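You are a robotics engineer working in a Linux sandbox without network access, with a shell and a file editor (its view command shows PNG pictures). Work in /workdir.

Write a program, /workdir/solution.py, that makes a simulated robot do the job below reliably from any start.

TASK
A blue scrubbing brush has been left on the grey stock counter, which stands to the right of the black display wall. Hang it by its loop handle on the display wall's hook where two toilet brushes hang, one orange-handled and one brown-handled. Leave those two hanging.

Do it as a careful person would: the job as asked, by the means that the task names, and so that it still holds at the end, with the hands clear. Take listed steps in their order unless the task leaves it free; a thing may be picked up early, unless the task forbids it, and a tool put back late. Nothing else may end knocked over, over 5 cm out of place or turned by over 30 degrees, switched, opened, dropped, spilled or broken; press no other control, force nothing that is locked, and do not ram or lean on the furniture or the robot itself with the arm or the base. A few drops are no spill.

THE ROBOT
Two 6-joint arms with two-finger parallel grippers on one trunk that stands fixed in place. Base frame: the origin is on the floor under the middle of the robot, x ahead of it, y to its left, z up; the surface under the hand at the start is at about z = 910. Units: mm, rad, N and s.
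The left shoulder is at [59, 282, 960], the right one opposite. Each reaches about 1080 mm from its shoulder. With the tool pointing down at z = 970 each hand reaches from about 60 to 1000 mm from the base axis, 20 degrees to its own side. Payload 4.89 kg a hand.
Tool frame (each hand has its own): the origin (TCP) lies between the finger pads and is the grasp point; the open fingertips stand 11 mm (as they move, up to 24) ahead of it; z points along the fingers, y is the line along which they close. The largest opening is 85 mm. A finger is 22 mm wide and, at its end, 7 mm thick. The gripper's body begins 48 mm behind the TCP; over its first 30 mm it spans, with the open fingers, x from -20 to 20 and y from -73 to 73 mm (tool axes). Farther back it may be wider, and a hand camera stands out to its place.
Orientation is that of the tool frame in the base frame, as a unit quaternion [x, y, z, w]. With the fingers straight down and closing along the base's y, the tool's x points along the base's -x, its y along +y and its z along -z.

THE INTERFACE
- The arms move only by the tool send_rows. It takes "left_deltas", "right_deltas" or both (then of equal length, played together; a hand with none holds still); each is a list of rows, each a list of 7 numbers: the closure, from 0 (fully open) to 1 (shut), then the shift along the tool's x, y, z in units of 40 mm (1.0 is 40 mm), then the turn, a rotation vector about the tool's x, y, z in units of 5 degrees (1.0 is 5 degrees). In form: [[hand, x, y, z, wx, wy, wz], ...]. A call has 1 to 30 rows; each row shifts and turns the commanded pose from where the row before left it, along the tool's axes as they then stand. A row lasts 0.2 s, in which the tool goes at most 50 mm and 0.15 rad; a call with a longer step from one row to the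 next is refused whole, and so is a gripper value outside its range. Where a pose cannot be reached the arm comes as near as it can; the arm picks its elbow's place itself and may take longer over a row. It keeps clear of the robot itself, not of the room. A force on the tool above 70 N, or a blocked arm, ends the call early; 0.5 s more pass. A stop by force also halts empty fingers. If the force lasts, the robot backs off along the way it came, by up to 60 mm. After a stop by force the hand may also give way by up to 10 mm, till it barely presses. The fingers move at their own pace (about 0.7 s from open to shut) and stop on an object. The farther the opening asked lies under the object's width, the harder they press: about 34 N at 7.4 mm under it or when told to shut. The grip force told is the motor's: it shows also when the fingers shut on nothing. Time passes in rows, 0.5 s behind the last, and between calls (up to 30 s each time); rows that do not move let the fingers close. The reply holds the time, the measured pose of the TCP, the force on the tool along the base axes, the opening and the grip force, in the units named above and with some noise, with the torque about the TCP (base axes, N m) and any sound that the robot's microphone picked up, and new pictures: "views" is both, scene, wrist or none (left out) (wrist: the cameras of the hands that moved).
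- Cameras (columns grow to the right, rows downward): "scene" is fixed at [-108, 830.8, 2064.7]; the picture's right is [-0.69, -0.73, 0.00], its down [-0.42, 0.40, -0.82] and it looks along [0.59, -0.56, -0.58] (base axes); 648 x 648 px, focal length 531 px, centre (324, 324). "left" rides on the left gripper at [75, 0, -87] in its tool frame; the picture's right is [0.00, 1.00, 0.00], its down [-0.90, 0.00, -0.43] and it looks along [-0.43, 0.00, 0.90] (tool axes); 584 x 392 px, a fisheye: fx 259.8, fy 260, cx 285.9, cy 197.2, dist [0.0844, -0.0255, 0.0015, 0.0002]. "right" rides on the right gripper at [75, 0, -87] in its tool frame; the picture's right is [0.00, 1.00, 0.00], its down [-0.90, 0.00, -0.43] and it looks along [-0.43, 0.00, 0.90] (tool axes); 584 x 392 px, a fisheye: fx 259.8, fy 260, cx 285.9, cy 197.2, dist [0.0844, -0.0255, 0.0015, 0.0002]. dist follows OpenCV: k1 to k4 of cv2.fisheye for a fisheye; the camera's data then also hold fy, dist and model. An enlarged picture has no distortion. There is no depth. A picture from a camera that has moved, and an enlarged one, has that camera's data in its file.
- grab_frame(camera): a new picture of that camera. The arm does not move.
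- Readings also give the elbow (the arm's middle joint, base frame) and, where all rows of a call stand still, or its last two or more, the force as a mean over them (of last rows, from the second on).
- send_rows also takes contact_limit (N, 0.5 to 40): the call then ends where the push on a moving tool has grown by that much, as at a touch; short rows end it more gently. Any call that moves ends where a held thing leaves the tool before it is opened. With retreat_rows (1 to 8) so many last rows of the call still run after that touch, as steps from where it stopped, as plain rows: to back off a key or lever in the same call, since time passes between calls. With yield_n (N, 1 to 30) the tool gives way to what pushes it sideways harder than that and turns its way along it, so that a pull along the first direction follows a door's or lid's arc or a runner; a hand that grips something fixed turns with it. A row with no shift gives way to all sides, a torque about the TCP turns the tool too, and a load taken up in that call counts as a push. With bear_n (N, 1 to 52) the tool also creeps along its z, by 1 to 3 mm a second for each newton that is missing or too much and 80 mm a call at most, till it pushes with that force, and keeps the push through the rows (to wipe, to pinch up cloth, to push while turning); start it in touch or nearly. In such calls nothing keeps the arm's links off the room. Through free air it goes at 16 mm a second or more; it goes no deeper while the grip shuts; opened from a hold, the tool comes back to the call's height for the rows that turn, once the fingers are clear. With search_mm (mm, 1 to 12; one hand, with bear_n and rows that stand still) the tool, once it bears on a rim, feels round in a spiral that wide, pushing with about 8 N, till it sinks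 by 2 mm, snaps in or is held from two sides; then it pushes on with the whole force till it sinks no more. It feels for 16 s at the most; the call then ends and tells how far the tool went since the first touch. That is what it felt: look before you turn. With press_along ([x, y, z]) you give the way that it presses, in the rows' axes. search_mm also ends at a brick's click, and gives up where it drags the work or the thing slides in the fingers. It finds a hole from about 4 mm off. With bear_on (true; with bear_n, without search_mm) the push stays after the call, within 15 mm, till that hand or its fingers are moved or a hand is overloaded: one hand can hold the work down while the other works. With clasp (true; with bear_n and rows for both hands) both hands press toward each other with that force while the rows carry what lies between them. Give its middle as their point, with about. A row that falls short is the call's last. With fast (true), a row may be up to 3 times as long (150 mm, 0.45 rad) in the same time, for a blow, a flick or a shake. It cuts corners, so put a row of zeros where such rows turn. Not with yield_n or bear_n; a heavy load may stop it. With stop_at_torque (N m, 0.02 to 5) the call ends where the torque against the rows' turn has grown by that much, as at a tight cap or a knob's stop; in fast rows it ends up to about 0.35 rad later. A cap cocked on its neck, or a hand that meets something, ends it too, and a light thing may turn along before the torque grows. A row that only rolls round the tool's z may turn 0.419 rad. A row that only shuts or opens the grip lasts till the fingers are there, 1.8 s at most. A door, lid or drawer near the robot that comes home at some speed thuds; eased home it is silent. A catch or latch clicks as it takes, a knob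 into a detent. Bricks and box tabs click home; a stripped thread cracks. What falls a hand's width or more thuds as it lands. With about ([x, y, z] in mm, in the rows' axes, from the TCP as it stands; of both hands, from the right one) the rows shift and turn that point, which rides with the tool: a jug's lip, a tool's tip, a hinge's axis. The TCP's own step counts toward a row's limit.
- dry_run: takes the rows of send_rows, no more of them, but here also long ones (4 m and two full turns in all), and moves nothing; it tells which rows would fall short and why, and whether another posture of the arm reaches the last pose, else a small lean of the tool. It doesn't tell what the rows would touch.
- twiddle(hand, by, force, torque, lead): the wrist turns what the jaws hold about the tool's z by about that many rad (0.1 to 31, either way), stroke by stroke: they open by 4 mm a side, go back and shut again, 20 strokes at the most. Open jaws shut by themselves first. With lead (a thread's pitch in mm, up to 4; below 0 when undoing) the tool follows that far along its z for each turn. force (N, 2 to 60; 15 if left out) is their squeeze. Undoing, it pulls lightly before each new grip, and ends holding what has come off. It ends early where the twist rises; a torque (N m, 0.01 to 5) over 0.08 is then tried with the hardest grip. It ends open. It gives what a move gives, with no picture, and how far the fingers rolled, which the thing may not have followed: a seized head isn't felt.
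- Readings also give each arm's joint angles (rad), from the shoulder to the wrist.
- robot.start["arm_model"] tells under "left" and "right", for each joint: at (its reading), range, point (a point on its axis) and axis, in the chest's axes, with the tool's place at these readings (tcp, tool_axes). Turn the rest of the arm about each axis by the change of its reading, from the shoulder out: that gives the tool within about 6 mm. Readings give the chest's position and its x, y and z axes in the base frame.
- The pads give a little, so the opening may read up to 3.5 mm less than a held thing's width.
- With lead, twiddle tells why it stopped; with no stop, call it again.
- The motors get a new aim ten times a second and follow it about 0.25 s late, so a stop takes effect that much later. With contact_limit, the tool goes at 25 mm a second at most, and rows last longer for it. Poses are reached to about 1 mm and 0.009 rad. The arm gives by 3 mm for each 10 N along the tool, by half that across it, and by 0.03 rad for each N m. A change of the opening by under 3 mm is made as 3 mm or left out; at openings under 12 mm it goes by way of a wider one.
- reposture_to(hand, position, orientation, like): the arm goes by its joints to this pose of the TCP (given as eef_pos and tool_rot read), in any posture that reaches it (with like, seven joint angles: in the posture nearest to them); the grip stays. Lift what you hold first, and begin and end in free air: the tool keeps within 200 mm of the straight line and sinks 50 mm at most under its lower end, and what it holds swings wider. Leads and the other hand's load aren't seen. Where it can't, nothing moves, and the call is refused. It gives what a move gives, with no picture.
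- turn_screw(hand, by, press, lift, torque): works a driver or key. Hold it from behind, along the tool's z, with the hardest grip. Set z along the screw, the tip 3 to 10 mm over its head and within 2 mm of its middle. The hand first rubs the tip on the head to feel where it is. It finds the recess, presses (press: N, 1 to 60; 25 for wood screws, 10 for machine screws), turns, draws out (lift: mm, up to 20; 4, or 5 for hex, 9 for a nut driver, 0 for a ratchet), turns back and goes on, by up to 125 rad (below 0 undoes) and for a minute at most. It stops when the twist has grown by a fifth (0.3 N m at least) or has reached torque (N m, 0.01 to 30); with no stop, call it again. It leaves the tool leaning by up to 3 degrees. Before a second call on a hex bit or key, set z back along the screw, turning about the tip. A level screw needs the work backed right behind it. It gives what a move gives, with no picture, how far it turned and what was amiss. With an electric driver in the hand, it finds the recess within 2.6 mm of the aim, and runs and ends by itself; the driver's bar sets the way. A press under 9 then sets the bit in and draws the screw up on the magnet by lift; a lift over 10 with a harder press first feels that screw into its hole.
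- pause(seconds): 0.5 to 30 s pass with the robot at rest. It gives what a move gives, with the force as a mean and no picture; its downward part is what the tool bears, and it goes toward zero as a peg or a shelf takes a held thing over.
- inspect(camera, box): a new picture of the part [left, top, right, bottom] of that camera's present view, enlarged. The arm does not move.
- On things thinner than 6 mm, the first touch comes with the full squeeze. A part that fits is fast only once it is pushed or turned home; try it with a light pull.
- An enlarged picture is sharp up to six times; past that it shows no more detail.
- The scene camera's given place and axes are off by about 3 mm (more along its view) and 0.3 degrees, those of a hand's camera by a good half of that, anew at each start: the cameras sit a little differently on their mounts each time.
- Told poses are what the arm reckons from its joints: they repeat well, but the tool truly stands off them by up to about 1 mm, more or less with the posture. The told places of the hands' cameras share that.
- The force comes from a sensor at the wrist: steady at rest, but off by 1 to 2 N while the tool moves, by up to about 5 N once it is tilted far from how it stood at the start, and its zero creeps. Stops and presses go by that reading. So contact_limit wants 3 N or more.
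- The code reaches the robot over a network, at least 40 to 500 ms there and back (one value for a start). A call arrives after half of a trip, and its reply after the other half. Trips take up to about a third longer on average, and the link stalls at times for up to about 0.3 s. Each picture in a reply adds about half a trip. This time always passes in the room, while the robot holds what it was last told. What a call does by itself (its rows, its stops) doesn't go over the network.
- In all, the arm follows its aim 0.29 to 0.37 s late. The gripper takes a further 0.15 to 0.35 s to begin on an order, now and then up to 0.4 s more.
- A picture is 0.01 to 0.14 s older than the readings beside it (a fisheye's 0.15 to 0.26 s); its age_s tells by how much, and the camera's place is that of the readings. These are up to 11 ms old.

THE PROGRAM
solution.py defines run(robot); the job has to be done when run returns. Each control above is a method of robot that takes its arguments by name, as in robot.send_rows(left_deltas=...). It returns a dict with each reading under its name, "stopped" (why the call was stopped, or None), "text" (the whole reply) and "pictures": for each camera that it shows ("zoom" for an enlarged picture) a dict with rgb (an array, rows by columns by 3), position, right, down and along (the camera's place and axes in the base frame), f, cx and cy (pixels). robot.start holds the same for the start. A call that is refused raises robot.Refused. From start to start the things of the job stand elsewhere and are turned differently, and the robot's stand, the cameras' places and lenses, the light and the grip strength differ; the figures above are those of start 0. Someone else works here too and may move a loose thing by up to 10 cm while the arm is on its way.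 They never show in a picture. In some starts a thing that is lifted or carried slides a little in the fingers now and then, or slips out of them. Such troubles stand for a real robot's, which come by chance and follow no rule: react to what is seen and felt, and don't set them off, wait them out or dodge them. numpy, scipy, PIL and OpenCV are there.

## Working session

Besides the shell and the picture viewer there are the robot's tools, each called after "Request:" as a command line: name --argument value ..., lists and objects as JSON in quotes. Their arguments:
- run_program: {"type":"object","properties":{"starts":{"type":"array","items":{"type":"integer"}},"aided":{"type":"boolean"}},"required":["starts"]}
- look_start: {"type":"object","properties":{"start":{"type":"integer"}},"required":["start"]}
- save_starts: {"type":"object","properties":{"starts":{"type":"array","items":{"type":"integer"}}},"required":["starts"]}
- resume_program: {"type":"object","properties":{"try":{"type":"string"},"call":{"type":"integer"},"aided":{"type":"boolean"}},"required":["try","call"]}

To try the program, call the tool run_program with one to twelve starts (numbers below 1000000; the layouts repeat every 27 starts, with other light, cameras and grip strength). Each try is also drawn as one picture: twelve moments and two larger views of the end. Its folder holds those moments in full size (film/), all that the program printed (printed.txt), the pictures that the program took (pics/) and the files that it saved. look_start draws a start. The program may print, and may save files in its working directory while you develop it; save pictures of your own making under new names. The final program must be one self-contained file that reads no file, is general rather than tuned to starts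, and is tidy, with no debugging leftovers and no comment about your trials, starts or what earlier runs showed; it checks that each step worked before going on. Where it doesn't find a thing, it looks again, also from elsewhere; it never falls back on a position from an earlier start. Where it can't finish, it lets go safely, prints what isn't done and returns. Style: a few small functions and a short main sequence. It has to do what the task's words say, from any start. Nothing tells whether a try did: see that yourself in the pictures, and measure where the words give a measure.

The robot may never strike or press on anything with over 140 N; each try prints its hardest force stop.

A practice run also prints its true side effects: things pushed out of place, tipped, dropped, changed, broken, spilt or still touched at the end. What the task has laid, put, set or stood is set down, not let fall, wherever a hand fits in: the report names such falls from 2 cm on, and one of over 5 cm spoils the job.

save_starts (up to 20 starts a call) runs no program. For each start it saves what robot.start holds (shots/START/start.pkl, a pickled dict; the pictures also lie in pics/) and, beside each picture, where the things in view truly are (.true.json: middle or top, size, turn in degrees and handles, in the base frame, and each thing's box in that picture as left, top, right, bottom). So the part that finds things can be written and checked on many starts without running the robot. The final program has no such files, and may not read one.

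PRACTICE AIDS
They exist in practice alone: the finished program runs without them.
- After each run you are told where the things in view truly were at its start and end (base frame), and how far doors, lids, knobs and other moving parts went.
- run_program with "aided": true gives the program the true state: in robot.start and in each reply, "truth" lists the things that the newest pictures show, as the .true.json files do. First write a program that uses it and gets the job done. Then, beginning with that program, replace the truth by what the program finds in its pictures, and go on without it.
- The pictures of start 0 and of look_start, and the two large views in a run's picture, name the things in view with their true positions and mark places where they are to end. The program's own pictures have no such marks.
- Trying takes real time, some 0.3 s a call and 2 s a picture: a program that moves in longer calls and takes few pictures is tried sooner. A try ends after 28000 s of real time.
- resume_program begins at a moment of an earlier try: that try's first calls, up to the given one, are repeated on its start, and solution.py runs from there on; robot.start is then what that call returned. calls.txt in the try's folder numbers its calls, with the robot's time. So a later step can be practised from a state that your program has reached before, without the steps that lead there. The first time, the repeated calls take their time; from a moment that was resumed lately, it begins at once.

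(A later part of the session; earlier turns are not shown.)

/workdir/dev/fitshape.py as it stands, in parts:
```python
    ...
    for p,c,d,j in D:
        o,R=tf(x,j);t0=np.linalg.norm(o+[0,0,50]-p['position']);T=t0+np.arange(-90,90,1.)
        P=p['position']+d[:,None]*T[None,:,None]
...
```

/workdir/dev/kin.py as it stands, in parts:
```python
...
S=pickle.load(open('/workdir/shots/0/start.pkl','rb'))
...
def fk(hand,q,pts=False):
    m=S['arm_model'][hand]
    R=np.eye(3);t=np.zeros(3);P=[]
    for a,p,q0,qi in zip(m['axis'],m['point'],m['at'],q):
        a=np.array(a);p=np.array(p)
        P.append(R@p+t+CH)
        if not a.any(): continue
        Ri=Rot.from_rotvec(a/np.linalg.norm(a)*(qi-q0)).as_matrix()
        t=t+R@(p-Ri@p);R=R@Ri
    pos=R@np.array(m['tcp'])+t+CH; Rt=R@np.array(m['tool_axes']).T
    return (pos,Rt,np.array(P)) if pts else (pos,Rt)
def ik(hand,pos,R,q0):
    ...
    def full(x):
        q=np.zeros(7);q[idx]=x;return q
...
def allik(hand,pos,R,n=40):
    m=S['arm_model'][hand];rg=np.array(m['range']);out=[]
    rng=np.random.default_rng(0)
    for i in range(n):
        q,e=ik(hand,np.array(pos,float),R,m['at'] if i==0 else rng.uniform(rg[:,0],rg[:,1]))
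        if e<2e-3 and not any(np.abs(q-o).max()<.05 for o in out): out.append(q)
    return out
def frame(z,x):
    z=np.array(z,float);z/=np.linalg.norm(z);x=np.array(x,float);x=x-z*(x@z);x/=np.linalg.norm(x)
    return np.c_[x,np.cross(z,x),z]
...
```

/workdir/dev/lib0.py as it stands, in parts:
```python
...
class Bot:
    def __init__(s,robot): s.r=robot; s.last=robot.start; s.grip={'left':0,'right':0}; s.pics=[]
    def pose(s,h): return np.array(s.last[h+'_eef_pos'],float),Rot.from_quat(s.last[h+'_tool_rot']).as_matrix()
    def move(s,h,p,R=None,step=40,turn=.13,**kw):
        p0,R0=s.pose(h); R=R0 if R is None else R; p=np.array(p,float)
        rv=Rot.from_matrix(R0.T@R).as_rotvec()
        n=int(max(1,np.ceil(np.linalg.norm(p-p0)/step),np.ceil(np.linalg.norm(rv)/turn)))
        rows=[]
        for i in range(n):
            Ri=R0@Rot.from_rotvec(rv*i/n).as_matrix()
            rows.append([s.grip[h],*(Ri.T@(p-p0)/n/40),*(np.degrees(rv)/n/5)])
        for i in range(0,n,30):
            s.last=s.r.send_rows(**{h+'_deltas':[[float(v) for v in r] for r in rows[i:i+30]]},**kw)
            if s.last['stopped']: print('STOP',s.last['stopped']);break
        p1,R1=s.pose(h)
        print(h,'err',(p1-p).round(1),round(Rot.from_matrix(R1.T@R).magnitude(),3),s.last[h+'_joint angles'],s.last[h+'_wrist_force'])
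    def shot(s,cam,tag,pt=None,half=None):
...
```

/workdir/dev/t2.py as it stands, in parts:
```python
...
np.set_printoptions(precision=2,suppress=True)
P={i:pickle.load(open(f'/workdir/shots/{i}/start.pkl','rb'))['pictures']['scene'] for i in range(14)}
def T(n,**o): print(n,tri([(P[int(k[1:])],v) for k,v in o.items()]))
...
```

View /workdir/dev/m.png

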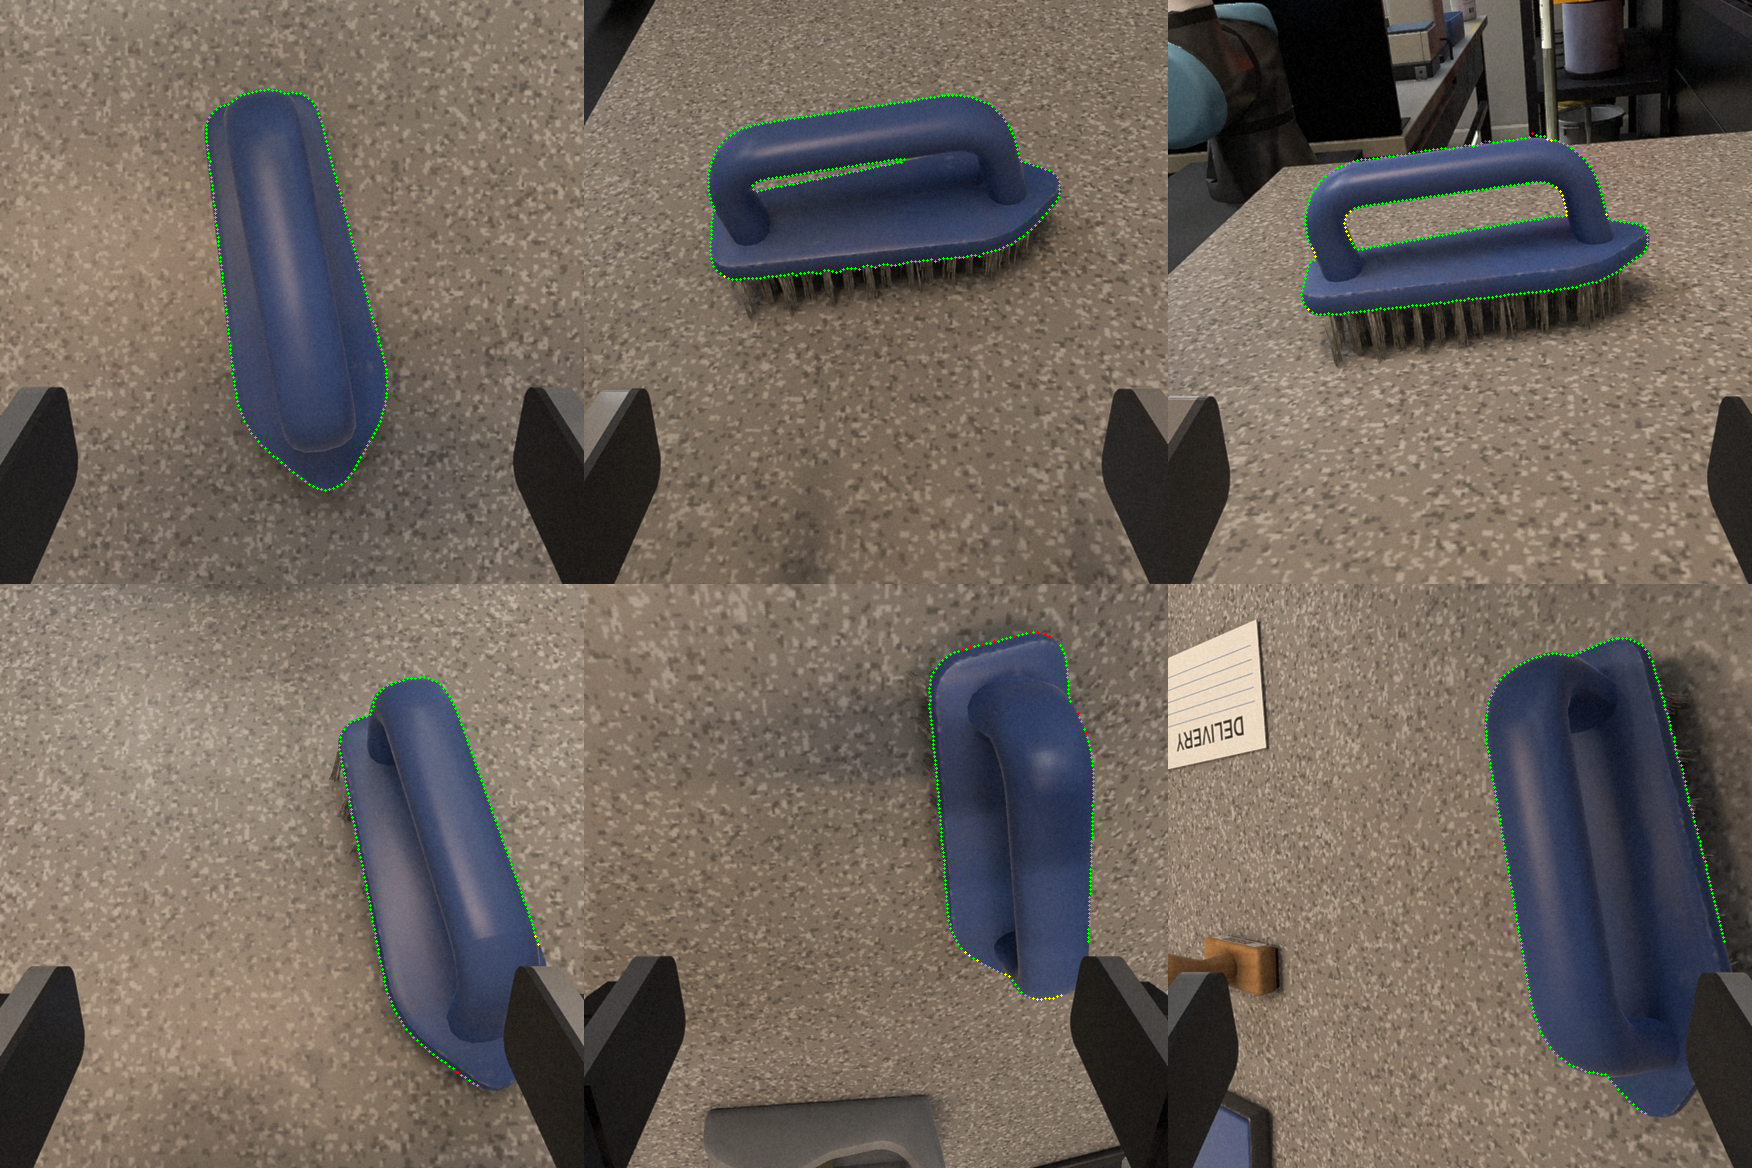

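```bash
cd /workdir/dev; cat > t4.py <<'E'
from kin import *
np.set_printoptions(precision=2,suppress=True,linewidth=200)
for X,Y in [(400,599),(577,599),(577,649)]:
  for phi in [-15,0,10,20,30,45]:
    a=np.radians(phi);R=frame([0,np.cos(a),np.sin(a)],[0,0,1]);p=np.array([X,Y-25,1657-45+10.])
    print(X,Y,phi)
    for q in sorted(allik('left',p,R,40),key=lambda q:(-q[0].round(1),q[5])): print('     ',q, fk('left',q,True)[2][3:6].round().tolist())
E
python3 t4.py
```

```text
400 599 -15
      [-0.16 -0.15  0.    1.02  1.42  2.83 -2.14] [[-1.0, 403.0, 1380.0], [295.0, 452.0, 1633.0], [316.0, 326.0, 1633.0]]
      [-2.52 -0.97  0.    0.93  1.1   0.67  2.8 ] [[348.0, 221.0, 1202.0], [359.0, 213.0, 1594.0], [434.0, 316.0, 1594.0]]
400 599 0
400 599 10
      [-0.15 -0.11  0.    0.95  0.14 -2.91 -0.86] [[17.0, 406.0, 1383.0], [305.0, 450.0, 1644.0], [324.0, 324.0, 1644.0]]
      [-0.15  0.07  0.    1.16  3.67  2.91  2.28] [[91.0, 418.0, 1384.0], [457.0, 473.0, 1515.0], [476.0, 347.0, 1515.0]]
400 599 20
      [-0.18 -0.24  0.    1.24  0.54 -2.75 -1.08] [[-36.0, 395.0, 1373.0], [289.0, 455.0, 1584.0], [312.0, 330.0, 1584.0]]
      [-0.18  0.08  0.    1.2   3.96  2.75  2.07] [[95.0, 419.0, 1384.0], [465.0, 488.0, 1494.0], [488.0, 363.0, 1494.0]]
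      [-2.53 -0.87  0.    0.74 -1.13 -0.69  0.46] [[330.0, 240.0, 1235.0], [371.0, 212.0, 1623.0], [444.0, 316.0, 1624.0]]
400 599 30
      [-0.24 -0.3   0.    1.42  0.73 -2.57 -1.12] [[-62.0, 383.0, 1366.0], [280.0, 466.0, 1539.0], [310.0, 343.0, 1539.0]]
      [-0.24  0.06  0.    1.31  4.12  2.57  2.02] [[87.0, 419.0, 1384.0], [460.0, 510.0, 1463.0], [490.0, 386.0, 1463.0]]
      [-2.58 -1.03  0.    0.97 -0.81 -0.75  0.67] [[373.0, 231.0, 1178.0], [395.0, 218.0, 1569.0], [462.0, 325.0, 1569.0]]
      [-2.58 -1.29  0.    1.72  2.83  0.75 -2.47] [[410.0, 208.0, 1077.0], [270.0, 296.0, 1433.0], [338.0, 404.0, 1433.0]]
400 599 45
      [-0.35 -0.37  0.    1.61  0.91 -2.3  -1.09] [[-81.0, 360.0, 1357.0], [267.0, 489.0, 1484.0], [311.0, 370.0, 1484.0]]
      [-0.35  0.04  0.    1.45  4.29  2.3   2.05] [[78.0, 419.0, 1385.0], [445.0, 555.0, 1418.0], [489.0, 436.0, 1418.0]]
      [-2.69 -1.31  0.    1.82  3.23  0.88 -2.18] [[432.0, 246.0, 1068.0], [262.0, 329.0, 1411.0], [318.0, 443.0, 1411.0]]
577 599 -15
      [-0.11  0.36  0.    0.38  1.11  2.86 -1.96] [[208.0, 429.0, 1358.0], [471.0, 457.0, 1648.0], [484.0, 330.0, 1648.0]]
577 599 0
577 599 10
      [-0.1   0.31  0.    0.53  0.34 -2.94 -1.06] [[188.0, 425.0, 1365.0], [477.0, 454.0, 1628.0], [490.0, 327.0, 1628.0]]
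577 599 20
      [-0.12  0.16  0.    0.91  0.75 -2.77 -1.24] [[127.0, 421.0, 1380.0], [467.0, 461.0, 1570.0], [482.0, 335.0, 1570.0]]
      [-0.12  0.73  0.    0.21  3.77  2.77  1.91] [[342.0, 446.0, 1277.0], [656.0, 484.0, 1508.0], [671.0, 358.0, 1508.0]]
577 599 30
      [-0.15  0.1   0.    1.1   0.94 -2.6  -1.27] [[101.0, 419.0, 1383.0], [462.0, 475.0, 1527.0], [481.0, 350.0, 1527.0]]
      [-0.15  0.61  0.    0.51  4.01  2.6   1.87] [[303.0, 450.0, 1308.0], [653.0, 505.0, 1475.0], [673.0, 379.0, 1475.0]]
577 599 45
      [-0.23  0.05  0.    1.3   1.12 -2.33 -1.25] [[81.0, 418.0, 1385.0], [453.0, 504.0, 1473.0], [482.0, 381.0, 1473.0]]
      [-0.23  0.54  0.    0.76  4.22  2.33  1.89] [[275.0, 463.0, 1324.0], [643.0, 549.0, 1429.0], [672.0, 425.0, 1429.0]]
      [-2.85 -1.1   0.    0.52 -0.87 -0.83  1.16] [[425.0, 316.0, 1152.0], [632.0, 253.0, 1479.0], [669.0, 375.0, 1479.0]]
577 649 -15
      [-0.2   0.3   0.    0.55  1.5   2.81 -2.25] [[184.0, 439.0, 1366.0], [473.0, 498.0, 1624.0], [499.0, 374.0, 1624.0]]
577 649 0
577 649 10
      [-0.2   0.54  0.    0.03 -0.25 -2.88 -0.73] [[276.0, 456.0, 1324.0], [486.0, 497.0, 1653.0], [511.0, 372.0, 1653.0]]
      [-0.2   0.55  0.    0.54  3.39  2.88  2.42] [[278.0, 456.0, 1323.0], [618.0, 523.0, 1506.0], [643.0, 399.0, 1506.0]]
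577 649 20
      [-0.22  0.2   0.    0.79  0.46 -2.73 -1.  ] [[144.0, 431.0, 1376.0], [466.0, 502.0, 1590.0], [493.0, 378.0, 1590.0]]
      [-0.22  0.58  0.    0.53  3.72  2.73  2.14] [[291.0, 464.0, 1314.0], [634.0, 539.0, 1488.0], [661.0, 415.0, 1488.0]]
577 649 30
      [-0.25  0.12  0.    1.04  0.75 -2.57 -1.1 ] [[109.0, 425.0, 1382.0], [456.0, 515.0, 1540.0], [488.0, 392.0, 1541.0]]
      [-0.25  0.56  0.    0.64  3.94  2.57  2.05] [[280.0, 469.0, 1320.0], [634.0, 560.0, 1461.0], [666.0, 437.0, 1461.0]]
577 649 45
      [-0.33  0.06  0.    1.26  1.01 -2.3  -1.13] [[86.0, 421.0, 1384.0], [446.0, 543.0, 1481.0], [487.0, 422.0, 1481.0]]
      [-0.33  0.53  0.    0.8   4.16  2.31  2.02] [[266.0, 482.0, 1327.0], [627.0, 604.0, 1420.0], [667.0, 483.0, 1420.0]]
      [-2.94 -1.13  0.    0.55 -0.77 -0.8   1.29] [[438.0, 351.0, 1142.0], [648.0, 309.0, 1470.0], [673.0, 434.0, 1470.0]]
```

```bash
cd /workdir/dev; cat > t5.py <<'E'
from kin import *
np.set_printoptions(precision=2,suppress=True,linewidth=200)
def shift(*p):
    T=np.eye(4);T[:3,3]=p;return T
def turn(a,d):
    T=np.eye(4);T[:3,:3]=Rot.from_euler(a,d,degrees=True).as_matrix();return T
q0=np.array(S['arm_model']['left']['at'])
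for psi in [15,25,35]:
  G=shift(0,0,76)@turn('x',psi)@turn('y',180)
  B=np.eye(4);B[:3,:3]=frame([0,-1,0],[0,0,-1])
  for X,Y in [(380,599),(527,599),(577,599),(577,649),(430,649),(577,549)]:
    T=shift(X,Y,1657)@turn('x',-15)@B@shift(54,0,-54)@G
    q,e=ik('left',T[:3,3],T[:3,:3],q0+[0,0,0,0,1,.7,-2])
    print(psi,X,Y,T[:3,2],T[:3,3],q,round(e,3))
  for x,y in [(300,50),(350,-60),(460,-140),(400,-260),(550,-286),(560,0)]:
    s=''
    for yaw in range(0,360,15):
        T=shift(x,y,910)@turn('z',yaw)@G
        r=min((ik('left',T[:3,3],T[:3,:3],q0+[.7,.3,0,0,0,0,k]) for k in (-2,0,2)),key=lambda r:r[1])
        s+='#' if r[1]<1e-3 and r[0][3]>.25 else '.'
    print('   ',x,y,s)
E
python3 t5.py
```

```text
15 380 599 [ 0.26  0.93 -0.25] [ 380.    563.77 1610.53] [-0.21 -0.33  0.    1.3   2.03  2.6  -2.63] 0.0
15 527 599 [ 0.26  0.93 -0.25] [ 527.    563.77 1610.53] [-0.13 -0.    0.    1.03  2.01  2.67 -2.54] 0.0
15 577 599 [ 0.26  0.93 -0.25] [ 577.    563.77 1610.53] [-0.12  0.12  0.    0.89  1.99  2.68 -2.52] 0.0
15 577 649 [ 0.26  0.93 -0.25] [ 577.    613.77 1610.53] [-0.23  0.12  0.    0.91  2.11  2.59 -2.64] 0.0
15 430 649 [ 0.26  0.93 -0.25] [ 430.    613.77 1610.53] [-0.34 -0.23  0.    1.25  2.17  2.48 -2.73] 0.0
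15 577 549 [ 0.26  0.93 -0.25] [ 577.    513.77 1610.53] [-0.    0.14  0.    0.84  1.79  2.77 -2.35] 0.0
    300 50 ##########.#############
    350 -60 ########################
    460 -140 ########################
    400 -260 #########.##############
    550 -286 ........#.############..
    560 0 ########################
25 380 599 [ 0.42  0.88 -0.23] [ 380.    563.77 1610.53] [-0.32 -0.41  0.    1.38  2.2   2.34 -2.79] 0.0
25 527 599 [ 0.42  0.88 -0.23] [ 527.    563.77 1610.53] [-0.18 -0.08  0.    1.14  2.25  2.47 -2.72] 0.0
25 577 599 [ 0.42  0.88 -0.23] [ 577.    563.77 1610.53] [-0.16  0.04  0.    1.02  2.24  2.49 -2.71] 0.0
25 577 649 [ 0.42  0.88 -0.23] [ 577.    613.77 1610.53] [-0.28  0.04  0.    1.03  2.29  2.38 -2.77] 0.0
25 430 649 [ 0.42  0.88 -0.23] [ 430.    613.77 1610.53] [-0.46 -0.31  0.    1.33  2.29  2.21 -2.85] 0.0
25 577 549 [ 0.42  0.88 -0.23] [ 577.    513.77 1610.53] [-0.04  0.06  0.    1.    2.15  2.6  -2.61] 0.0
    300 50 ########################
    350 -60 ##########.#############
    460 -140 ##########.#############
    400 -260 #..######.##############
    550 -286 ........#############...
    560 0 ###########.############
35 380 599 [ 0.57  0.79 -0.21] [ 380.    563.77 1610.53] [-0.54 -0.51  0.    1.44  2.27  1.97 -2.9 ] 0.0
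35 527 599 [ 0.57  0.79 -0.21] [ 527.    563.77 1610.53] [-0.27 -0.16  0.    1.24  2.38  2.22 -2.82] 0.0
35 577 599 [ 0.57  0.79 -0.21] [ 577.    563.77 1610.53] [-0.23 -0.04  0.    1.13  2.38  2.26 -2.81] 0.0
35 577 649 [ 0.57  0.79 -0.21] [ 577.    613.77 1610.53] [-0.37 -0.05  0.    1.14  2.41  2.13 -2.85] 0.0
35 430 649 [ 0.57  0.79 -0.21] [ 430.    613.77 1610.53] [-0.63 -0.4   0.    1.39  2.35  1.88 -2.92] 0.0
35 577 549 [ 0.57  0.79 -0.21] [ 577.    513.77 1610.53] [-0.1  -0.03  0.    1.12  2.34  2.39 -2.75] 0.0
    300 50 ###########.############
    350 -60 ##########.#############
    460 -140 ##########.#############
    400 -260 .....####.#############.
    550 -286 .........############...
    560 0 ###########.############
```

```bash
cd /workdir; cat > solution.py <<'E'
"""Hang the blue scrubbing brush on the hook that carries the two toilet brushes.

Poses are 4 x 4 matrices in the base frame, lengths are in mm.
Brush frame: origin under the middle of the bristles, x to the pointed end, z to the handle.
Hook frame: origin on the rod's axis under its tip, x along the rod to the wall, z up.
"""
import cv2
import numpy as np
from numpy.linalg import inv, norm
from scipy.ndimage import map_coordinates
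from scipy.optimize import least_squares
from scipy.spatial.transform import Rotation


class Failed(Exception):
    """A step did not work."""


# ---------------------------------------------------------------- poses

def shift(x=0.0, y=0.0, z=0.0):
    pose = np.eye(4)
    pose[:3, 3] = x, y, z
    return pose


def turn(x=0.0, y=0.0, z=0.0):
    """Rotation by a rotation vector in degrees."""
    pose = np.eye(4)
    pose[:3, :3] = Rotation.from_rotvec([x, y, z], degrees=True).as_matrix()
    return pose


def offset(step):
    return shift(*step[:3]) @ turn(*step[3:])


def between(a, b):
    """Shift and turn (degrees) that lead from pose a to pose b, in the axes of a."""
    step = inv(a) @ b
    return np.r_[step[:3, 3], Rotation.from_matrix(step[:3, :3]).as_rotvec(degrees=True)]


def near(a, b, mm, degrees):
    step = between(a, b)
    return norm(step[:3]) <= mm and norm(step[3:]) <= degrees


def apply(pose, points):
    return np.asarray(points, float) @ pose[:3, :3].T + pose[:3, 3]


def unit(v):
    return v / norm(v, axis=-1, keepdims=True)


def viewpoint(eye, target, camera_side):
    """Tool pose that puts the hand's camera at eye, looking at target."""
    z = unit(np.subtract(target, eye))
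    y = unit(np.cross(z, camera_side))
    camera = shift(*eye)
    camera[:3, :3] = np.c_[np.cross(y, z), y, z]
    return camera @ inv(shift(75, 0, -87) @ turn(y=-25.5))


# ---------------------------------------------------------------- arms

class Arm:
    JOINTS = [0, 1, 3, 4, 5, 6]
    # Elbow up and wrist unflipped, as at the start, with a margin to the singular postures.
    LOW = np.array([-1.5, -1.0, 0.3, -1.0, 0.35, -3.0])
    HIGH = np.array([1.6, 1.3, 2.6, 4.6, 2.85, 3.0])

    def __init__(self, robot, side):
        self.robot, self.side = robot, side
        self.model = robot.start["arm_model"][side]
        self.chest = shift(*robot.start["chest position"])
        self.closure = 0.0
        self.read(robot.start)
        self.home, self.home_joints = self.pose, self.joints

    def read(self, reply):
        self.pose = shift(*reply[self.side + "_eef_pos"])
        self.pose[:3, :3] = Rotation.from_quat(reply[self.side + "_tool_rot"]).as_matrix()
        self.joints = np.array(reply[self.side + "_joint angles"])[self.JOINTS]
        self.width = reply[self.side + "_gripper_width"]
        self.force = np.array(reply[self.side + "_wrist_force"])

    def forward(self, joints):
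        """Tool pose at these joint angles."""
        pose = self.chest
        for i, angle in zip(self.JOINTS, joints):
            point, axis = np.array(self.model["point"][i]), np.array(self.model["axis"][i])
            spin = turn(*axis * np.degrees(angle - self.model["at"][i]))
            pose = pose @ shift(*point) @ spin @ shift(*-point)
        tool = shift(*self.model["tcp"])
        tool[:3, :3] = np.transpose(self.model["tool_axes"])
        return pose @ tool

    def solve(self, goal):
        """Joint angles that reach the goal, or None."""
        for roll in (self.joints[5], -2.0, 2.0):
            seed = np.r_[self.home_joints[:5], np.clip(roll, -2.5, 2.5)]
            fit = least_squares(lambda q: between(goal, self.forward(q)) * [1, 1, 1, 5, 5, 5],
                                seed, bounds=(self.LOW, self.HIGH), max_nfev=40)
            if norm(fit.fun) < 0.5:
                return fit.x
        return None

    def reaches(self, *goals):
        return all(self.solve(goal) is not None for goal in goals)

    def send(self, steps, **options):
        """Play steps (mm and degrees); returns why the arm stopped early, or None."""
        rows = [[self.closure, *(step / [40, 40, 40, 5, 5, 5]).tolist()] for step in steps]
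        for i in range(0, len(rows), 30):
            reply = self.robot.send_rows(**{self.side + "_deltas": rows[i:i + 30]}, **options)
            self.read(reply)
            if reply["stopped"]:
                return reply["stopped"]
        return None

    def follow(self, path, **options):
        return self.send([between(a, b) for a, b in zip([self.pose] + path, path)], **options)

    def line(self, goal, pace=20.0, **options):
        """Go straight to the goal at pace mm a row."""
        step = between(self.pose, goal)
        count = int(max(norm(step[:3]) / pace, norm(step[3:]) / 5)) + 1
        path = [self.pose @ offset(step * (i + 1) / count) for i in range(count)]
        return self.follow(path, **options)

    def swing(self, goal):
        """Go to the goal through free air, with all joints turning smoothly."""
        end = self.solve(goal)
        if end is None:
            raise Failed(f"a pose is out of the {self.side} arm's reach")
        for count in range(2, 150, 2):
            shares = (1 - np.cos(np.linspace(0, np.pi, count + 1)[1:-1])) / 2
            path = [self.forward(self.joints + s * (end - self.joints)) for s in shares] + [goal]
            if all(near(a, b, 42, 7.5) for a, b in zip([self.pose] + path, path)):
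                break
        stopped = self.follow(path)
        if stopped or not near(self.pose, goal, 15, 5):
            raise Failed(f"the {self.side} arm did not get there: {stopped}")

    def grip(self, opening):
        self.closure = 1 - opening / 85
        self.send(np.zeros((2, 6)))


# ---------------------------------------------------------------- cameras

def axes(pic):
    return np.array([pic["right"], pic["down"], pic["along"]])


def bent(pic, angle):
    """Distance from the picture's centre, in focal lengths, of a ray at this angle."""
    if pic.get("model") != "fisheye":
        return np.tan(np.minimum(angle, 1.55))
    return angle * np.polyval([*pic["dist"][::-1], 1], angle ** 2)


def project(pic, points):
    local = (np.asarray(points, float) - pic["position"]) @ axes(pic).T
    off_axis = norm(local[..., :2], axis=-1, keepdims=True) + 1e-9
    flat = local[..., :2] / off_axis * bent(pic, np.arctan2(off_axis, local[..., 2:]))
    return flat * [pic["f"], pic.get("fy", pic["f"])] + [pic["cx"], pic["cy"]]


def rays(pic, pixels):
    flat = (np.asarray(pixels) - [pic["cx"], pic["cy"]]) / [pic["f"], pic.get("fy", pic["f"])]
    radius = norm(flat, axis=-1, keepdims=True) + 1e-9
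    table = np.linspace(0, 1.5, 3000)
    angle = np.interp(radius, bent(pic, table), table)
    return np.concatenate([flat / radius * np.sin(angle), np.cos(angle)], -1) @ axes(pic)


def sample(image, pixels, outside=0.0):
    return map_coordinates(image, [pixels[..., 1], pixels[..., 0]], np.float32, 1, cval=outside)


def snap(robot, camera):
    return robot.grab_frame(camera=camera)["pictures"][camera]


def enlarge(robot, camera, pic, points):
    """Enlarged picture of the part of pic that shows the points."""
    pixels = project(pic, points)
    size = np.array(pic["rgb"].shape[1::-1])
    low = np.clip(pixels.min(0) - 10, 0, size - 40)
    high = np.clip(pixels.max(0) + 10, low + 40, size)
    return robot.inspect(camera=camera, box=[int(v) for v in (*low, *high)])["pictures"]["zoom"]


def colours(pic):
    return cv2.split(cv2.GaussianBlur(pic["rgb"].astype(np.float32), (0, 0), 1.0))


def blobs(mask, least):
    """Masks of the largest connected parts."""
    _, labels, stats, _ = cv2.connectedComponentsWithStats(mask.astype(np.uint8))
    order = 1 + np.argsort(-stats[1:, cv2.CC_STAT_AREA])[:6]
    return [labels == i for i in order if stats[i, cv2.CC_STAT_AREA] >= least]


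def pixels_of(mask):
    return np.argwhere(mask)[:, ::-1]


def thinned(items, count):
    return items[np.linspace(0, len(items) - 1, min(count, len(items))).astype(int)]


# ---------------------------------------------------------------- seeing the brush

COUNTER_Z = 910.0
GRID_CORNER = np.array([-130, -80, -25])
BAR_WIDTH = 26.0


def brush_field():
    """Signed distance to the brush's blue parts (plate and handle) on a 1 mm grid."""
    def outside(polygon, first, second):
        outline = np.float32(polygon)
        return np.float32([[-cv2.pointPolygonTest(outline, (a, b), True) for b in second]
                           for a in first])

    x, y, z = (np.arange(a, b, dtype=np.float32) for a, b in zip(GRID_CORNER, (131, 81, 136)))
    side = [(-69.7, 12), (37.8, 19.6), (50.1, 16.5)]
    rim = outside(side + [(69.7, 0)] + [(a, -b) for a, b in side[::-1]], x, y)[..., None] - 11.6
    face = np.abs(z - 30.1) - 4.7
    plate = np.hypot(rim.clip(0), face.clip(0)) + np.maximum(rim, face).clip(None, 0)
    arch = outside([(-45.7, 30), (-46.9, 56.9), (29.5, 56.9), (38.1, 30)], x, z)[:, None] - 18.8
    a, b = arch / 9.3, y[:, None] / (BAR_WIDTH / 2) + 1e-4
    handle = np.hypot(a, b) * (np.hypot(a, b) - 1) / np.hypot(a / 9.3, b / (BAR_WIDTH / 2))
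    return np.minimum(plate, np.maximum(handle, 32 - z))


FIELD = brush_field()
BODY = np.random.default_rng(0).permutation(np.argwhere(FIELD < -1.5))[:400] + GRID_CORNER
MIDDLE = BODY.mean(0)


def distance(brush, points):
    """Signed distance of the points from the brush at this pose."""
    cells = apply(inv(brush), points) - GRID_CORNER
    return map_coordinates(FIELD, np.moveaxis(cells, -1, 0), float, 1, mode="nearest")


def blue(pic):
    r, g, b = colours(pic)
    mask = (b - g > 0.04 * (b + g) + 2) & (b - g > 0.8 * (g - r)) & (b > r)
    return cv2.morphologyEx(mask.astype(np.uint8), cv2.MORPH_OPEN, np.ones((2, 2), np.uint8),
                            anchor=(0, 0)) if False else cv2.medianBlur(mask.astype(np.uint8), 3)


def grazing(pic, sight, brush):
    """For each ray, the point that lies nearest to, or deepest in, the brush."""
    centre = sight @ (apply(brush, MIDDLE) - pic["position"])
    depths = centre[:, None] + np.arange(-90, 90, 1.5)
    points = pic["position"] + sight[:, None] * depths[..., None]
    return points[np.arange(len(sight)), distance(brush, points).argmin(1)]


def fit_brush(pic, mask, guess, stiffness):
    """Move the guess till the brush's outline matches the blue one; returns match and pose."""
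    parts = [part for part in blobs(mask, 30)
             if sample(part, project(pic, apply(guess, BODY))).mean() > 0.02]
    if not parts:
        return 0.0, guess
    outlines, _ = cv2.findContours(np.uint8(sum(parts)), cv2.RETR_LIST, cv2.CHAIN_APPROX_NONE)
    edge = np.vstack(outlines)[:, 0]
    edge = edge[((edge > 1) & (edge < np.array(mask.shape[::-1]) - 2)).all(1)]
    if len(edge) < 20:
        return 0.0, guess
    sight = rays(pic, thinned(edge, 200))
    step = np.zeros(6)
    for scale in (6, 4, 3, 2, 1.5, 1, 0.7, 0.7):
        points = grazing(pic, sight, guess @ offset(step))

        def misfit(s):
            gap = distance(guess @ offset(s), points)
            return np.r_[gap / np.sqrt(1 + (gap / scale / 2) ** 2), s * stiffness]

        step = least_squares(misfit, step, bounds=(step - 10, step + 10), max_nfev=8).x
    brush = guess @ offset(step)
    pixel = norm(brush[:3, 3] - pic["position"]) / pic["f"]
    on_edge = np.abs(distance(brush, grazing(pic, sight, brush))) < 1 + pixel
    covered = sample(mask, project(pic, apply(brush, BODY)))
    return on_edge.mean() * covered.mean(), brush @ np.eye(4)


ON_COUNTER = np.array([0, 0, 3, 10, 10, 0.0])
IN_HAND = np.full(6, 0.1)


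def spot_brush(pic):
    """Best match and pose of the brush on the counter in this picture."""
    mask, fits = blue(pic), [(0.0, None)]
    for part in blobs(mask, 60):
        sight = rays(pic, thinned(pixels_of(part), 150))
        sight = sight[sight[:, 2] < -0.3]
        if not len(sight):
            continue
        rise = COUNTER_Z + MIDDLE[2] - pic["position"][2]
        places = pic["position"] + sight * rise / sight[:, 2:]
        yaws = np.arange(0, 360, 10)
        shapes = np.array([apply(turn(z=yaw), BODY[:80] - MIDDLE) for yaw in yaws])
        cover = sample(part, project(pic, places[:, None, None] + shapes)).mean(-1)
        i, j = np.unravel_index(cover.argmax(), cover.shape)
        if cover[i, j] > 0.5:
            for yaw in (yaws[j], yaws[j] + 180):
                guess = shift(*places[i]) @ turn(z=yaw) @ shift(*-MIDDLE)
                fits.append(fit_brush(pic, mask, guess, ON_COUNTER))
    return max(fits, key=lambda fit: fit[0])


# ---------------------------------------------------------------- the job

GRASP = shift(-2, 0, 76) @ turn(x=20) @ turn(y=180)
HANGING = turn(x=-15) @ turn(x=90) @ turn(z=-90) @ shift(54, 0, -54)


def show(name, T):
    print(name, T[:3, 3].round(1), Rotation.from_matrix(T[:3, :3]).as_euler("xyz", degrees=True).round(1))


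def run(robot):
    left, right = Arm(robot, "left"), Arm(robot, "right")
    top = [t for t in robot.start["truth"] if t["name"] == "brush hook"][0]["top"]
    hook = shift(top[0] - 155, top[1], top[2] - 2)
    right.swing(shift(-60, -280, 30) @ right.home)
    left.swing(viewpoint((380, 330, 1520), (630, 620, 1580), (-1, 1, 0)))
    snap(robot, "left")
    for eye in ((-50, -170, -130), (-60, -215, 0)):
        left.swing(hook @ viewpoint(eye, (45, 0, 10), (-1, 0.4, 0)))
        pic = snap(robot, "left")
        enlarge(robot, "left", pic, apply(hook, [(-25, 0, 70), (190, 0, -30)]))
        print(left.joints)
    left.swing(viewpoint((380, -80, 1330), (430, -100, 910), (-1, 0, 0)))
    match, brush = spot_brush(snap(robot, "left"))
    show(f"brush {match}", brush)
    for back in (130, 60, 60):
        left.swing(shift(z=back) @ brush @ GRASP)
        match, brush = spot_brush(snap(robot, "left"))
        show(f"brush {match}", brush)
    print(left.line(brush @ GRASP, contact_limit=8))
    match, brush = spot_brush(snap(robot, "left"))
    show(f"brush {match}", brush)
    left.grip(0)

    def inhand():
        reply = robot.grab_frame(camera="left")
        pic = reply["pictures"]["left"]
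        match, seen = fit_brush(pic, blue(pic), left.pose @ inv(GRASP), IN_HAND)
        print("width", left.width, left.force, match, between(GRASP, inv(seen) @ left.pose).round(1), apply(seen, (0, 0, 42)).round(1),
              [(t["centre"], t["tilt"]) for t in reply["truth"] if t["name"] == "scrubbing brush"])
        return inv(seen) @ left.pose
    inhand()
    print(left.line(shift(z=120) @ left.pose))
    held = inhand()
    left.swing(hook @ shift(-80, -20, -130) @ HANGING @ held)
    print(left.line(hook @ shift(-50, 0, 22) @ HANGING @ held))
    held = inhand()
    for x, z in ((-45, 22), (-5, 22), (28, 11), (70, 10)):
        print(left.line(hook @ shift(x, 0, z) @ HANGING @ held, 5, contact_limit=5), left.force, left.joints)
    held = inhand()
    scene = snap(robot, "scene")
    box = apply(hook, [(70 + a, b, c) for a in (-80, 80) for b in (-80, 80) for c in (-150, 60)])
    enlarge(robot, "scene", scene, box)
    print(left.line(hook @ shift(70, 0, -8) @ HANGING @ held, 1, contact_limit=3.5), left.force)
    show("down", inv(hook) @ left.pose @ inv(HANGING @ held))
    inhand()
    left.grip(70)
    inhand()
    print(left.line(left.pose @ shift(z=-90)))
    snap(robot, "left")
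    robot.pause(seconds=3)
    snap(robot, "left")
    enlarge(robot, "scene", scene, box)
E
cat > dev/t6.py <<'E'
import sys,time;sys.path.insert(0,'/workdir')
t=time.time()
from solution import *
import pickle,json
print(time.time()-t, MIDDLE); print(HANGING.round(2)); print((HANGING@GRASP).round(2))
for i in range(14):
    s=pickle.load(open(f'/workdir/shots/{i}/start.pkl','rb'))
    tr=[o for o in json.load(open(f'/workdir/shots/{i}/pics/000_scene.true.json'))['things'] if o['name']=='scrubbing brush'][0]
    out=[]
    for c,p in s['pictures'].items():
        t=time.time();m,b=spot_brush(p)
        out.append(f"{c} {m:.2f} "+(str(between(shift(*tr['centre'][:2],910)@turn(z=tr['yaw']),b)[[0,1,2,5]].round()) if b is not None else '')+f' {time.time()-t:.1f}s')
    print(i,' | '.join(out))
a=Arm(type('R',(),{'start':s}),'left')
for h in (shift(452,599,1657),shift(502,599,1657),shift(452,649,1657),shift(502,549,1657)):
  for eye in ((-50, -170, -130), (-60, -215, 0)): print(a.solve(h @ viewpoint(eye, (45, 0, 10), (-1, 0.4, 0))))
  print(a.solve(h @ shift(-80, -20, -130) @ HANGING @ GRASP))
print(a.solve(viewpoint((380, 330, 1520), (630, 620, 1580), (-1, 1, 0))))
E
python3 dev/t6.py
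```

```text
1.6590309143066406 [-0.2475 -0.4025 48.89  ]
[[  0.     1.     0.     0.  ]
 [ -0.26   0.    -0.97  38.18]
 [ -0.97   0.     0.26 -66.14]
 [  0.     0.     0.     1.  ]]
[[ -0.     0.94   0.34   0.  ]
 [  0.26  -0.33   0.91 -34.71]
 [  0.97   0.09  -0.24 -44.53]
 [  0.     0.     0.     1.  ]]
0 scene 0.99 [-1.  0.  1. -0.] 2.0s | right 0.86 [-1.  0.  0. -0.] 2.1s | left 0.94 [-2. -5. -1.  0.] 1.2s
1 scene 0.81 [ 0. 12.  1.  1.] 0.8s | right 1.00 [-3. -0. -1. -1.] 1.5s | left 0.99 [ 2. -1. -1. -1.] 1.3s
2 scene 0.94 [-5. -0.  1. -1.] 1.3s | right 1.00 [-1. -3. -1. -0.] 1.5s | left 0.81 [-3. -2.  0.  0.] 1.3s
3 scene 0.71 [-5.  3.  0.  2.] 1.2s | right 1.00 [ 0. -3.  0.  0.] 1.3s | left 1.00 [ 1. -0. -0. -0.] 1.3s
4 scene 0.96 [-14.   2.   0.   0.] 1.4s | right 0.91 [-1. -0.  0. -0.] 1.4s | left 0.94 [-4. -0.  1. -0.] 1.2s
5 scene 0.79 [5. 8. 1. 1.] 2.0s | right 0.42 [ -77. -868.   -0.  -20.] 1.4s | left 0.37 [232. 304.   0.  75.] 1.2s
6 scene 1.00 [-1. -0. -0.  0.] 2.3s | right 1.00 [-4. -0.  1.  0.] 1.5s | left 1.00 [ 2.  2. -1.  0.] 1.1s
7 scene 0.95 [ 2. -5.  1. -2.] 1.7s | right 0.92 [ 3. -3.  1. -0.] 1.4s | left 1.00 [ 0. -5. -0.  0.] 1.4s
8 scene 1.00 [ 6. -4. -1. -1.] 1.6s | right 0.74 [-4.  1.  0.  0.] 1.3s | left 0.68 [-2.  0. -0. -0.] 1.3s
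9 scene 0.90 [-3. -1.  1. -0.] 0.9s | right 0.90 [-1. -2. -0.  2.] 1.4s | left 0.76 [-2. -1. -2.  1.] 1.1s
10 scene 0.99 [-5.  1. -1.  1.] 0.9s | right 0.87 [-0. -1. -0.  1.] 1.4s | left 0.80 [ 1. -2. -1. -0.] 1.0s
11 scene 0.59 [ 7. -2.  0.  1.] 1.3s | right 1.00 [-2.  1. -0.  0.] 1.3s | left 1.00 [-1. -0.  1.  1.] 1.2s
12 scene 1.00 [-3.  4. -0.  0.] 1.2s | right 0.72 [ 0.  1. -0. -0.] 1.2s | left 0.97 [5. 2. 1. 1.] 1.5s
13 scene 1.00 [-0.  5.  1. -0.] 1.5s | right 1.00 [1. 3. 0. 0.] 1.5s | left 0.58 [-2.  0.  0. -1.] 1.0s
[-0.01504165  0.32912576  0.99368656  4.48953389  2.55512704 -2.93440409]
None
[-0.17466844 -0.51063923  1.7680753   2.37114171  2.55790671 -2.66074109]
[-0.01343331  0.47582071  0.78158787  4.42654957  2.55508451 -2.93730907]
None
[-0.14136768 -0.39140169  1.70471188  2.40347939  2.58761608 -2.63280803]
[-0.13634539  0.28236425  1.10317359  4.37119375  2.54717023 -2.71669286]
None
[-0.41382103 -0.53042736  1.78841066  2.48438121  2.33719843 -2.80636073]
None
None
[ 0.04100417 -0.37152525  1.66532345  2.19063267  2.74127304 -2.41597234]
None
```

```bash
cd /workdir; python3 - <<'E'
s=open('solution.py').read()
a=s.index("    def forward(self, joints):");b=s.index("    def reaches(")
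s=s[:a]+'''    def forward(self, joints):
        """Tool pose at these joint angles."""
        pan, lift, elbow, pitch, wave, roll = np.degrees(joints)
        pose = (shift(*self.BASE) @ turn(z=-pan) @ turn(y=lift) @ shift(z=self.UPPER)
                @ turn(y=elbow) @ shift(z=self.LOWER) @ turn(y=-pitch)
                @ shift(self.WRIST, -self.ASIDE) @ turn(x=wave - 90) @ turn(z=roll)
                @ turn(y=180) @ shift(z=self.HAND))
        return self.mirror @ pose @ self.mirror

    def solve(self, goal):
        """Joint angles that reach the goal, or None."""
        x, y, z, place = (self.mirror @ goal @ self.mirror)[:3].T
        wrist = place - self.HAND * z - self.BASE
        with np.errstate(invalid="ignore"):
            pan = -np.arctan2(wrist[1], wrist[0]) - np.arcsin(self.ASIDE / norm(wrist[:2]))
            ahead, across = (np.cos(pan), -np.sin(pan), 0), (np.sin(pan), np.cos(pan), 0)
            link = unit(np.cross(z, across))
            out, up = (wrist - self.WRIST * link) @ ahead, wrist[2] - self.WRIST * link[2]
            elbow = np.arccos((out ** 2 + up ** 2 - self.UPPER ** 2 - self.LOWER ** 2)
                              / (2 * self.UPPER * self.LOWER))
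            lift = np.arctan2(out, up) - np.angle(self.UPPER + self.LOWER * np.exp(1j * elbow))
            joints = np.array([pan, lift, elbow, lift + elbow + np.arctan2(link[2], link @ ahead),
                               np.arccos(-z @ across), np.arctan2(-link @ y, -link @ x)])
        return joints if np.all((joints > self.LOW) & (joints < self.HIGH)) else None

'''+s[b:]
s=s.replace('''        self.model = robot.start["arm_model"][side]
        self.chest = shift(*robot.start["chest position"])
''','''        self.mirror = np.diag([1, 1 if side == "left" else -1, 1, 1])
''').replace("self.home, self.home_joints = self.pose, self.joints","self.home = self.pose")
s=s.replace("    JOINTS = [0, 1, 3, 4, 5, 6]\n","    JOINTS = [0, 1, 3, 4, 5, 6]\n    BASE = (60, 420, 960)\n    UPPER, LOWER, ASIDE, WRIST, HAND = 425, 392, 134, 100, 242\n")
open('solution.py','w').write(s)
E
cat > dev/t7.py <<'E'
import sys,time;sys.path.insert(0,'/workdir')
from solution import *
import pickle,kin
np.set_printoptions(precision=2,suppress=True,linewidth=200)
s=kin.S
for side in ('right','left'):
  a=Arm(type('R',(),{'start':s}),side)
  for i in range(3):
    q=np.random.uniform([-.5,0,.5,0,.5,-3],[1,.6,2,4,2.8,3]);T=a.forward(q);p,R=kin.fk(side,np.insert(q,2,0))
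    print(T[:3,3]-p,np.abs(T[:3,:3]-R).max().round(4),a.solve(T)-q)
H=(shift(452,599,1657),shift(502,599,1657),shift(452,649,1657),shift(502,649,1657),shift(502,549,1657),shift(402,599,1657),shift(452,699,1657))
for eye in ((-50, -170, -130),(-90,-150,-130),(-110,-130,-110), (-60, -215, 0),(-90,-190,-10),(-110,-160,-10)):
  for roll in range(-180,180,30):
    d=unit(np.subtract((45,0,10),eye));side=apply(turn(*d*roll),(0,0,1))
    Q=[a.solve(h @ viewpoint(eye, (45, 0, 10), side)) for h in H]
    if Q[0] is not None: print(eye,roll,''.join('.' if q is None else '#' for q in Q),Q[0])
eye=(380, 330, 1520)
for roll in range(-180,180,30):
    d=unit(np.subtract((630, 620, 1580),eye));side=apply(turn(*d*roll),(0,0,1))
    print(roll,side,a.solve(viewpoint(eye, (630, 620, 1580), side)))
E
cd dev; python3 t7.py
```

```text
[-0.04  0.01  0.08] 0.0001 [-0.  0.  0. -0.  0.  0.]
[-0.04  0.01  0.08] 0.0001 [ 0.  0. -0.  0. -0. -0.]
[-0.03  0.01  0.03] 0.0001 [ 0. -0.  0.  0.  0.  0.]
[-0.01 -0.08 -0.14] 0.0001 [ 0.  0. -0. -0.  0.  0.]
[ 0.11 -0.04 -0.03] 0.0001 [-0.  0. -0. -0.  0. -0.]
[0.07 0.   0.01] 0.0001 [0. 0. 0. 0. 0. 0.]
(-50, -170, -130) -180 ####### [ 0.01 -0.19  1.5   3.23  2.61 -0.31]
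(-50, -170, -130) -150 ####.## [ 0.08  0.08  1.21  3.7   2.83 -1.24]
(-50, -170, -130) -120 ####.## [ 0.06  0.3   0.9   4.24  2.78 -2.32]
(-50, -170, -130) -30 ######. [-0.24  0.18  1.47  4.56  2.12  2.81]
(-50, -170, -130) 0 ####### [-0.41  0.04  1.71  4.48  1.87  2.55]
(-50, -170, -130) 30 ####### [-0.6  -0.15  1.89  4.29  1.61  2.27]
(-50, -170, -130) 60 ####### [-0.77 -0.36  1.97  3.98  1.39  1.92]
(-50, -170, -130) 90 #####.# [-0.82 -0.52  1.96  3.58  1.33  1.43]
(-50, -170, -130) 120 ####### [-0.57 -0.54  1.85  3.24  1.65  0.82]
(-50, -170, -130) 150 ####### [-0.2  -0.4   1.68  3.13  2.19  0.27]
(-90, -150, -130) -180 ####### [-0.22 -0.44  1.67  2.99  2.18 -0.11]
(-90, -150, -130) -150 ####### [-0.01 -0.22  1.55  3.3   2.58 -0.78]
(-90, -150, -130) -120 ####### [ 0.03  0.    1.38  3.84  2.69 -1.69]
(-90, -150, -130) -90 ####### [-0.02  0.1   1.34  4.23  2.56 -2.43]
(-90, -150, -130) -60 ####.## [-0.14  0.1   1.48  4.4   2.32 -2.86]
(-90, -150, -130) 0 ##.###. [-0.54 -0.08  1.85  4.41  1.72  2.88]
(-90, -150, -130) 30 ####### [-0.82 -0.24  1.96  4.28  1.36  2.64]
(-90, -150, -130) 60 #####.# [-1.12 -0.41  1.97  4.09  1.01  2.39]
(-90, -150, -130) 90 #####.. [-1.43 -0.57  1.91  3.85  0.69  2.09]
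(-90, -150, -130) 150 #####.# [-0.78 -0.65  1.79  2.92  1.41  0.47]
(-110, -130, -110) -180 #####.# [-0.59 -0.58  1.64  2.72  1.67 -0.01]
(-110, -130, -110) -150 ####### [-0.17 -0.38  1.59  2.97  2.31 -0.58]
(-110, -130, -110) -120 ####### [-0.05 -0.19  1.54  3.44  2.56 -1.33]
(-110, -130, -110) -90 ####### [-0.07 -0.05  1.51  3.91  2.51 -2.1 ]
(-110, -130, -110) -60 ####### [-0.19 -0.03  1.61  4.17  2.28 -2.61]
(-110, -130, -110) -30 ####.## [-0.38 -0.08  1.77  4.27  1.97 -2.93]
(-110, -130, -110) 30 ##.##.. [-0.98 -0.29  1.94  4.22  1.19  2.91]
(-110, -130, -110) 60 #####.# [-1.33 -0.4   1.87  4.16  0.8   2.75]
(-60, -215, 0) -180 ####.## [0.01 0.01 0.56 1.35 2.55 0.69]
(-60, -215, 0) -30 ######. [0.07 0.19 1.05 4.06 2.7  2.5 ]
(-60, -215, 0) 0 ####### [-0.02 -0.06  1.46  3.82  2.47  2.41]
(-60, -215, 0) 30 ####### [-0.16 -0.3   1.65  3.46  2.21  2.22]
(-60, -215, 0) 60 ####### [-0.33 -0.46  1.64  3.03  1.95  1.93]
(-60, -215, 0) 90 ####### [-0.42 -0.49  1.47  2.59  1.82  1.54]
(-60, -215, 0) 120 ####### [-0.31 -0.39  1.2   2.19  1.99  1.15]
(-60, -215, 0) 150 ####### [-0.12 -0.2   0.89  1.8   2.28  0.87]
(-90, -190, -10) -180 ####### [-0.12 -0.18  0.85  1.73  2.34  0.37]
(-90, -190, -10) -150 ####### [ 0.04 -0.07  0.79  1.56  2.68  0.13]
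(-90, -190, -10) -30 ##..##. [-0.02 -0.02  1.39  3.87  2.54  2.9 ]
(-90, -190, -10) 0 ####### [-0.19 -0.24  1.67  3.69  2.21  2.69]
(-90, -190, -10) 30 ####### [-0.48 -0.46  1.8   3.38  1.77  2.45]
(-90, -190, -10) 60 #####.# [-0.92 -0.63  1.75  3.    1.22  2.13]
(-90, -190, -10) 120 #####.# [-0.91 -0.56  1.31  2.18  1.23  1.01]
(-90, -190, -10) 150 ####### [-0.41 -0.35  1.05  1.96  1.87  0.64]
(-110, -160, -10) -180 ####### [-0.37 -0.28  0.94  1.84  1.97  0.16]
(-110, -160, -10) -150 ####### [-0.09 -0.18  0.93  1.85  2.45 -0.17]
(-110, -160, -10) -120 ####.## [ 0.03 -0.15  1.09  2.14  2.77 -0.71]
(-110, -160, -10) -60 ####### [ 0.   -0.04  1.32  3.57  2.67 -2.67]
(-110, -160, -10) 0 ##..#.. [-0.43 -0.38  1.78  3.54  1.89  2.94]
(-110, -160, -10) 30 #####.# [-0.91 -0.57  1.84  3.34  1.25  2.72]
(-110, -160, -10) 150 #####.# [-0.94 -0.46  1.09  1.89  1.22  0.44]
-180 [ 0.2   0.23 -0.95] [ 0.21 -0.31  1.38  2.1   2.56  0.48]
-150 [-0.19  0.54 -0.82] [ 0.29 -0.2   1.3   1.79  2.84  0.33]
-120 [-0.5   0.73 -0.46] None
-90 [-0.65  0.76  0.02] None
-60 [-0.6   0.62  0.51] [0.28 0.26 1.15 4.5  2.78 2.79]
-30 [-0.36  0.34  0.87] [0.2  0.11 1.54 4.39 2.56 2.66]
0 [0. 0. 1.] [ 0.08 -0.08  1.85  4.2   2.3   2.49]
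30 [ 0.39 -0.31  0.87] [-0.1  -0.32  2.04  3.88  2.    2.26]
60 [ 0.7  -0.5   0.51] [-0.31 -0.55  2.07  3.45  1.7   1.94]
90 [ 0.85 -0.53  0.02] [-0.4  -0.65  1.95  3.01  1.58  1.5 ]
120 [ 0.8  -0.38 -0.46] [-0.22 -0.59  1.75  2.65  1.83  1.05]
150 [ 0.56 -0.11 -0.82] [ 0.03 -0.45  1.54  2.37  2.22  0.71]
```

```bash
cd /workdir; sed -i 's/(630, 620, 1580), (-1, 1, 0))/(630, 620, 1580), (0.5, 0, 1))/; s/(45, 0, 10), (-1, 0.4, 0))/(45, 0, 10), (0.5, 0, 1))/' solution.py
```

```text
(no output)
```

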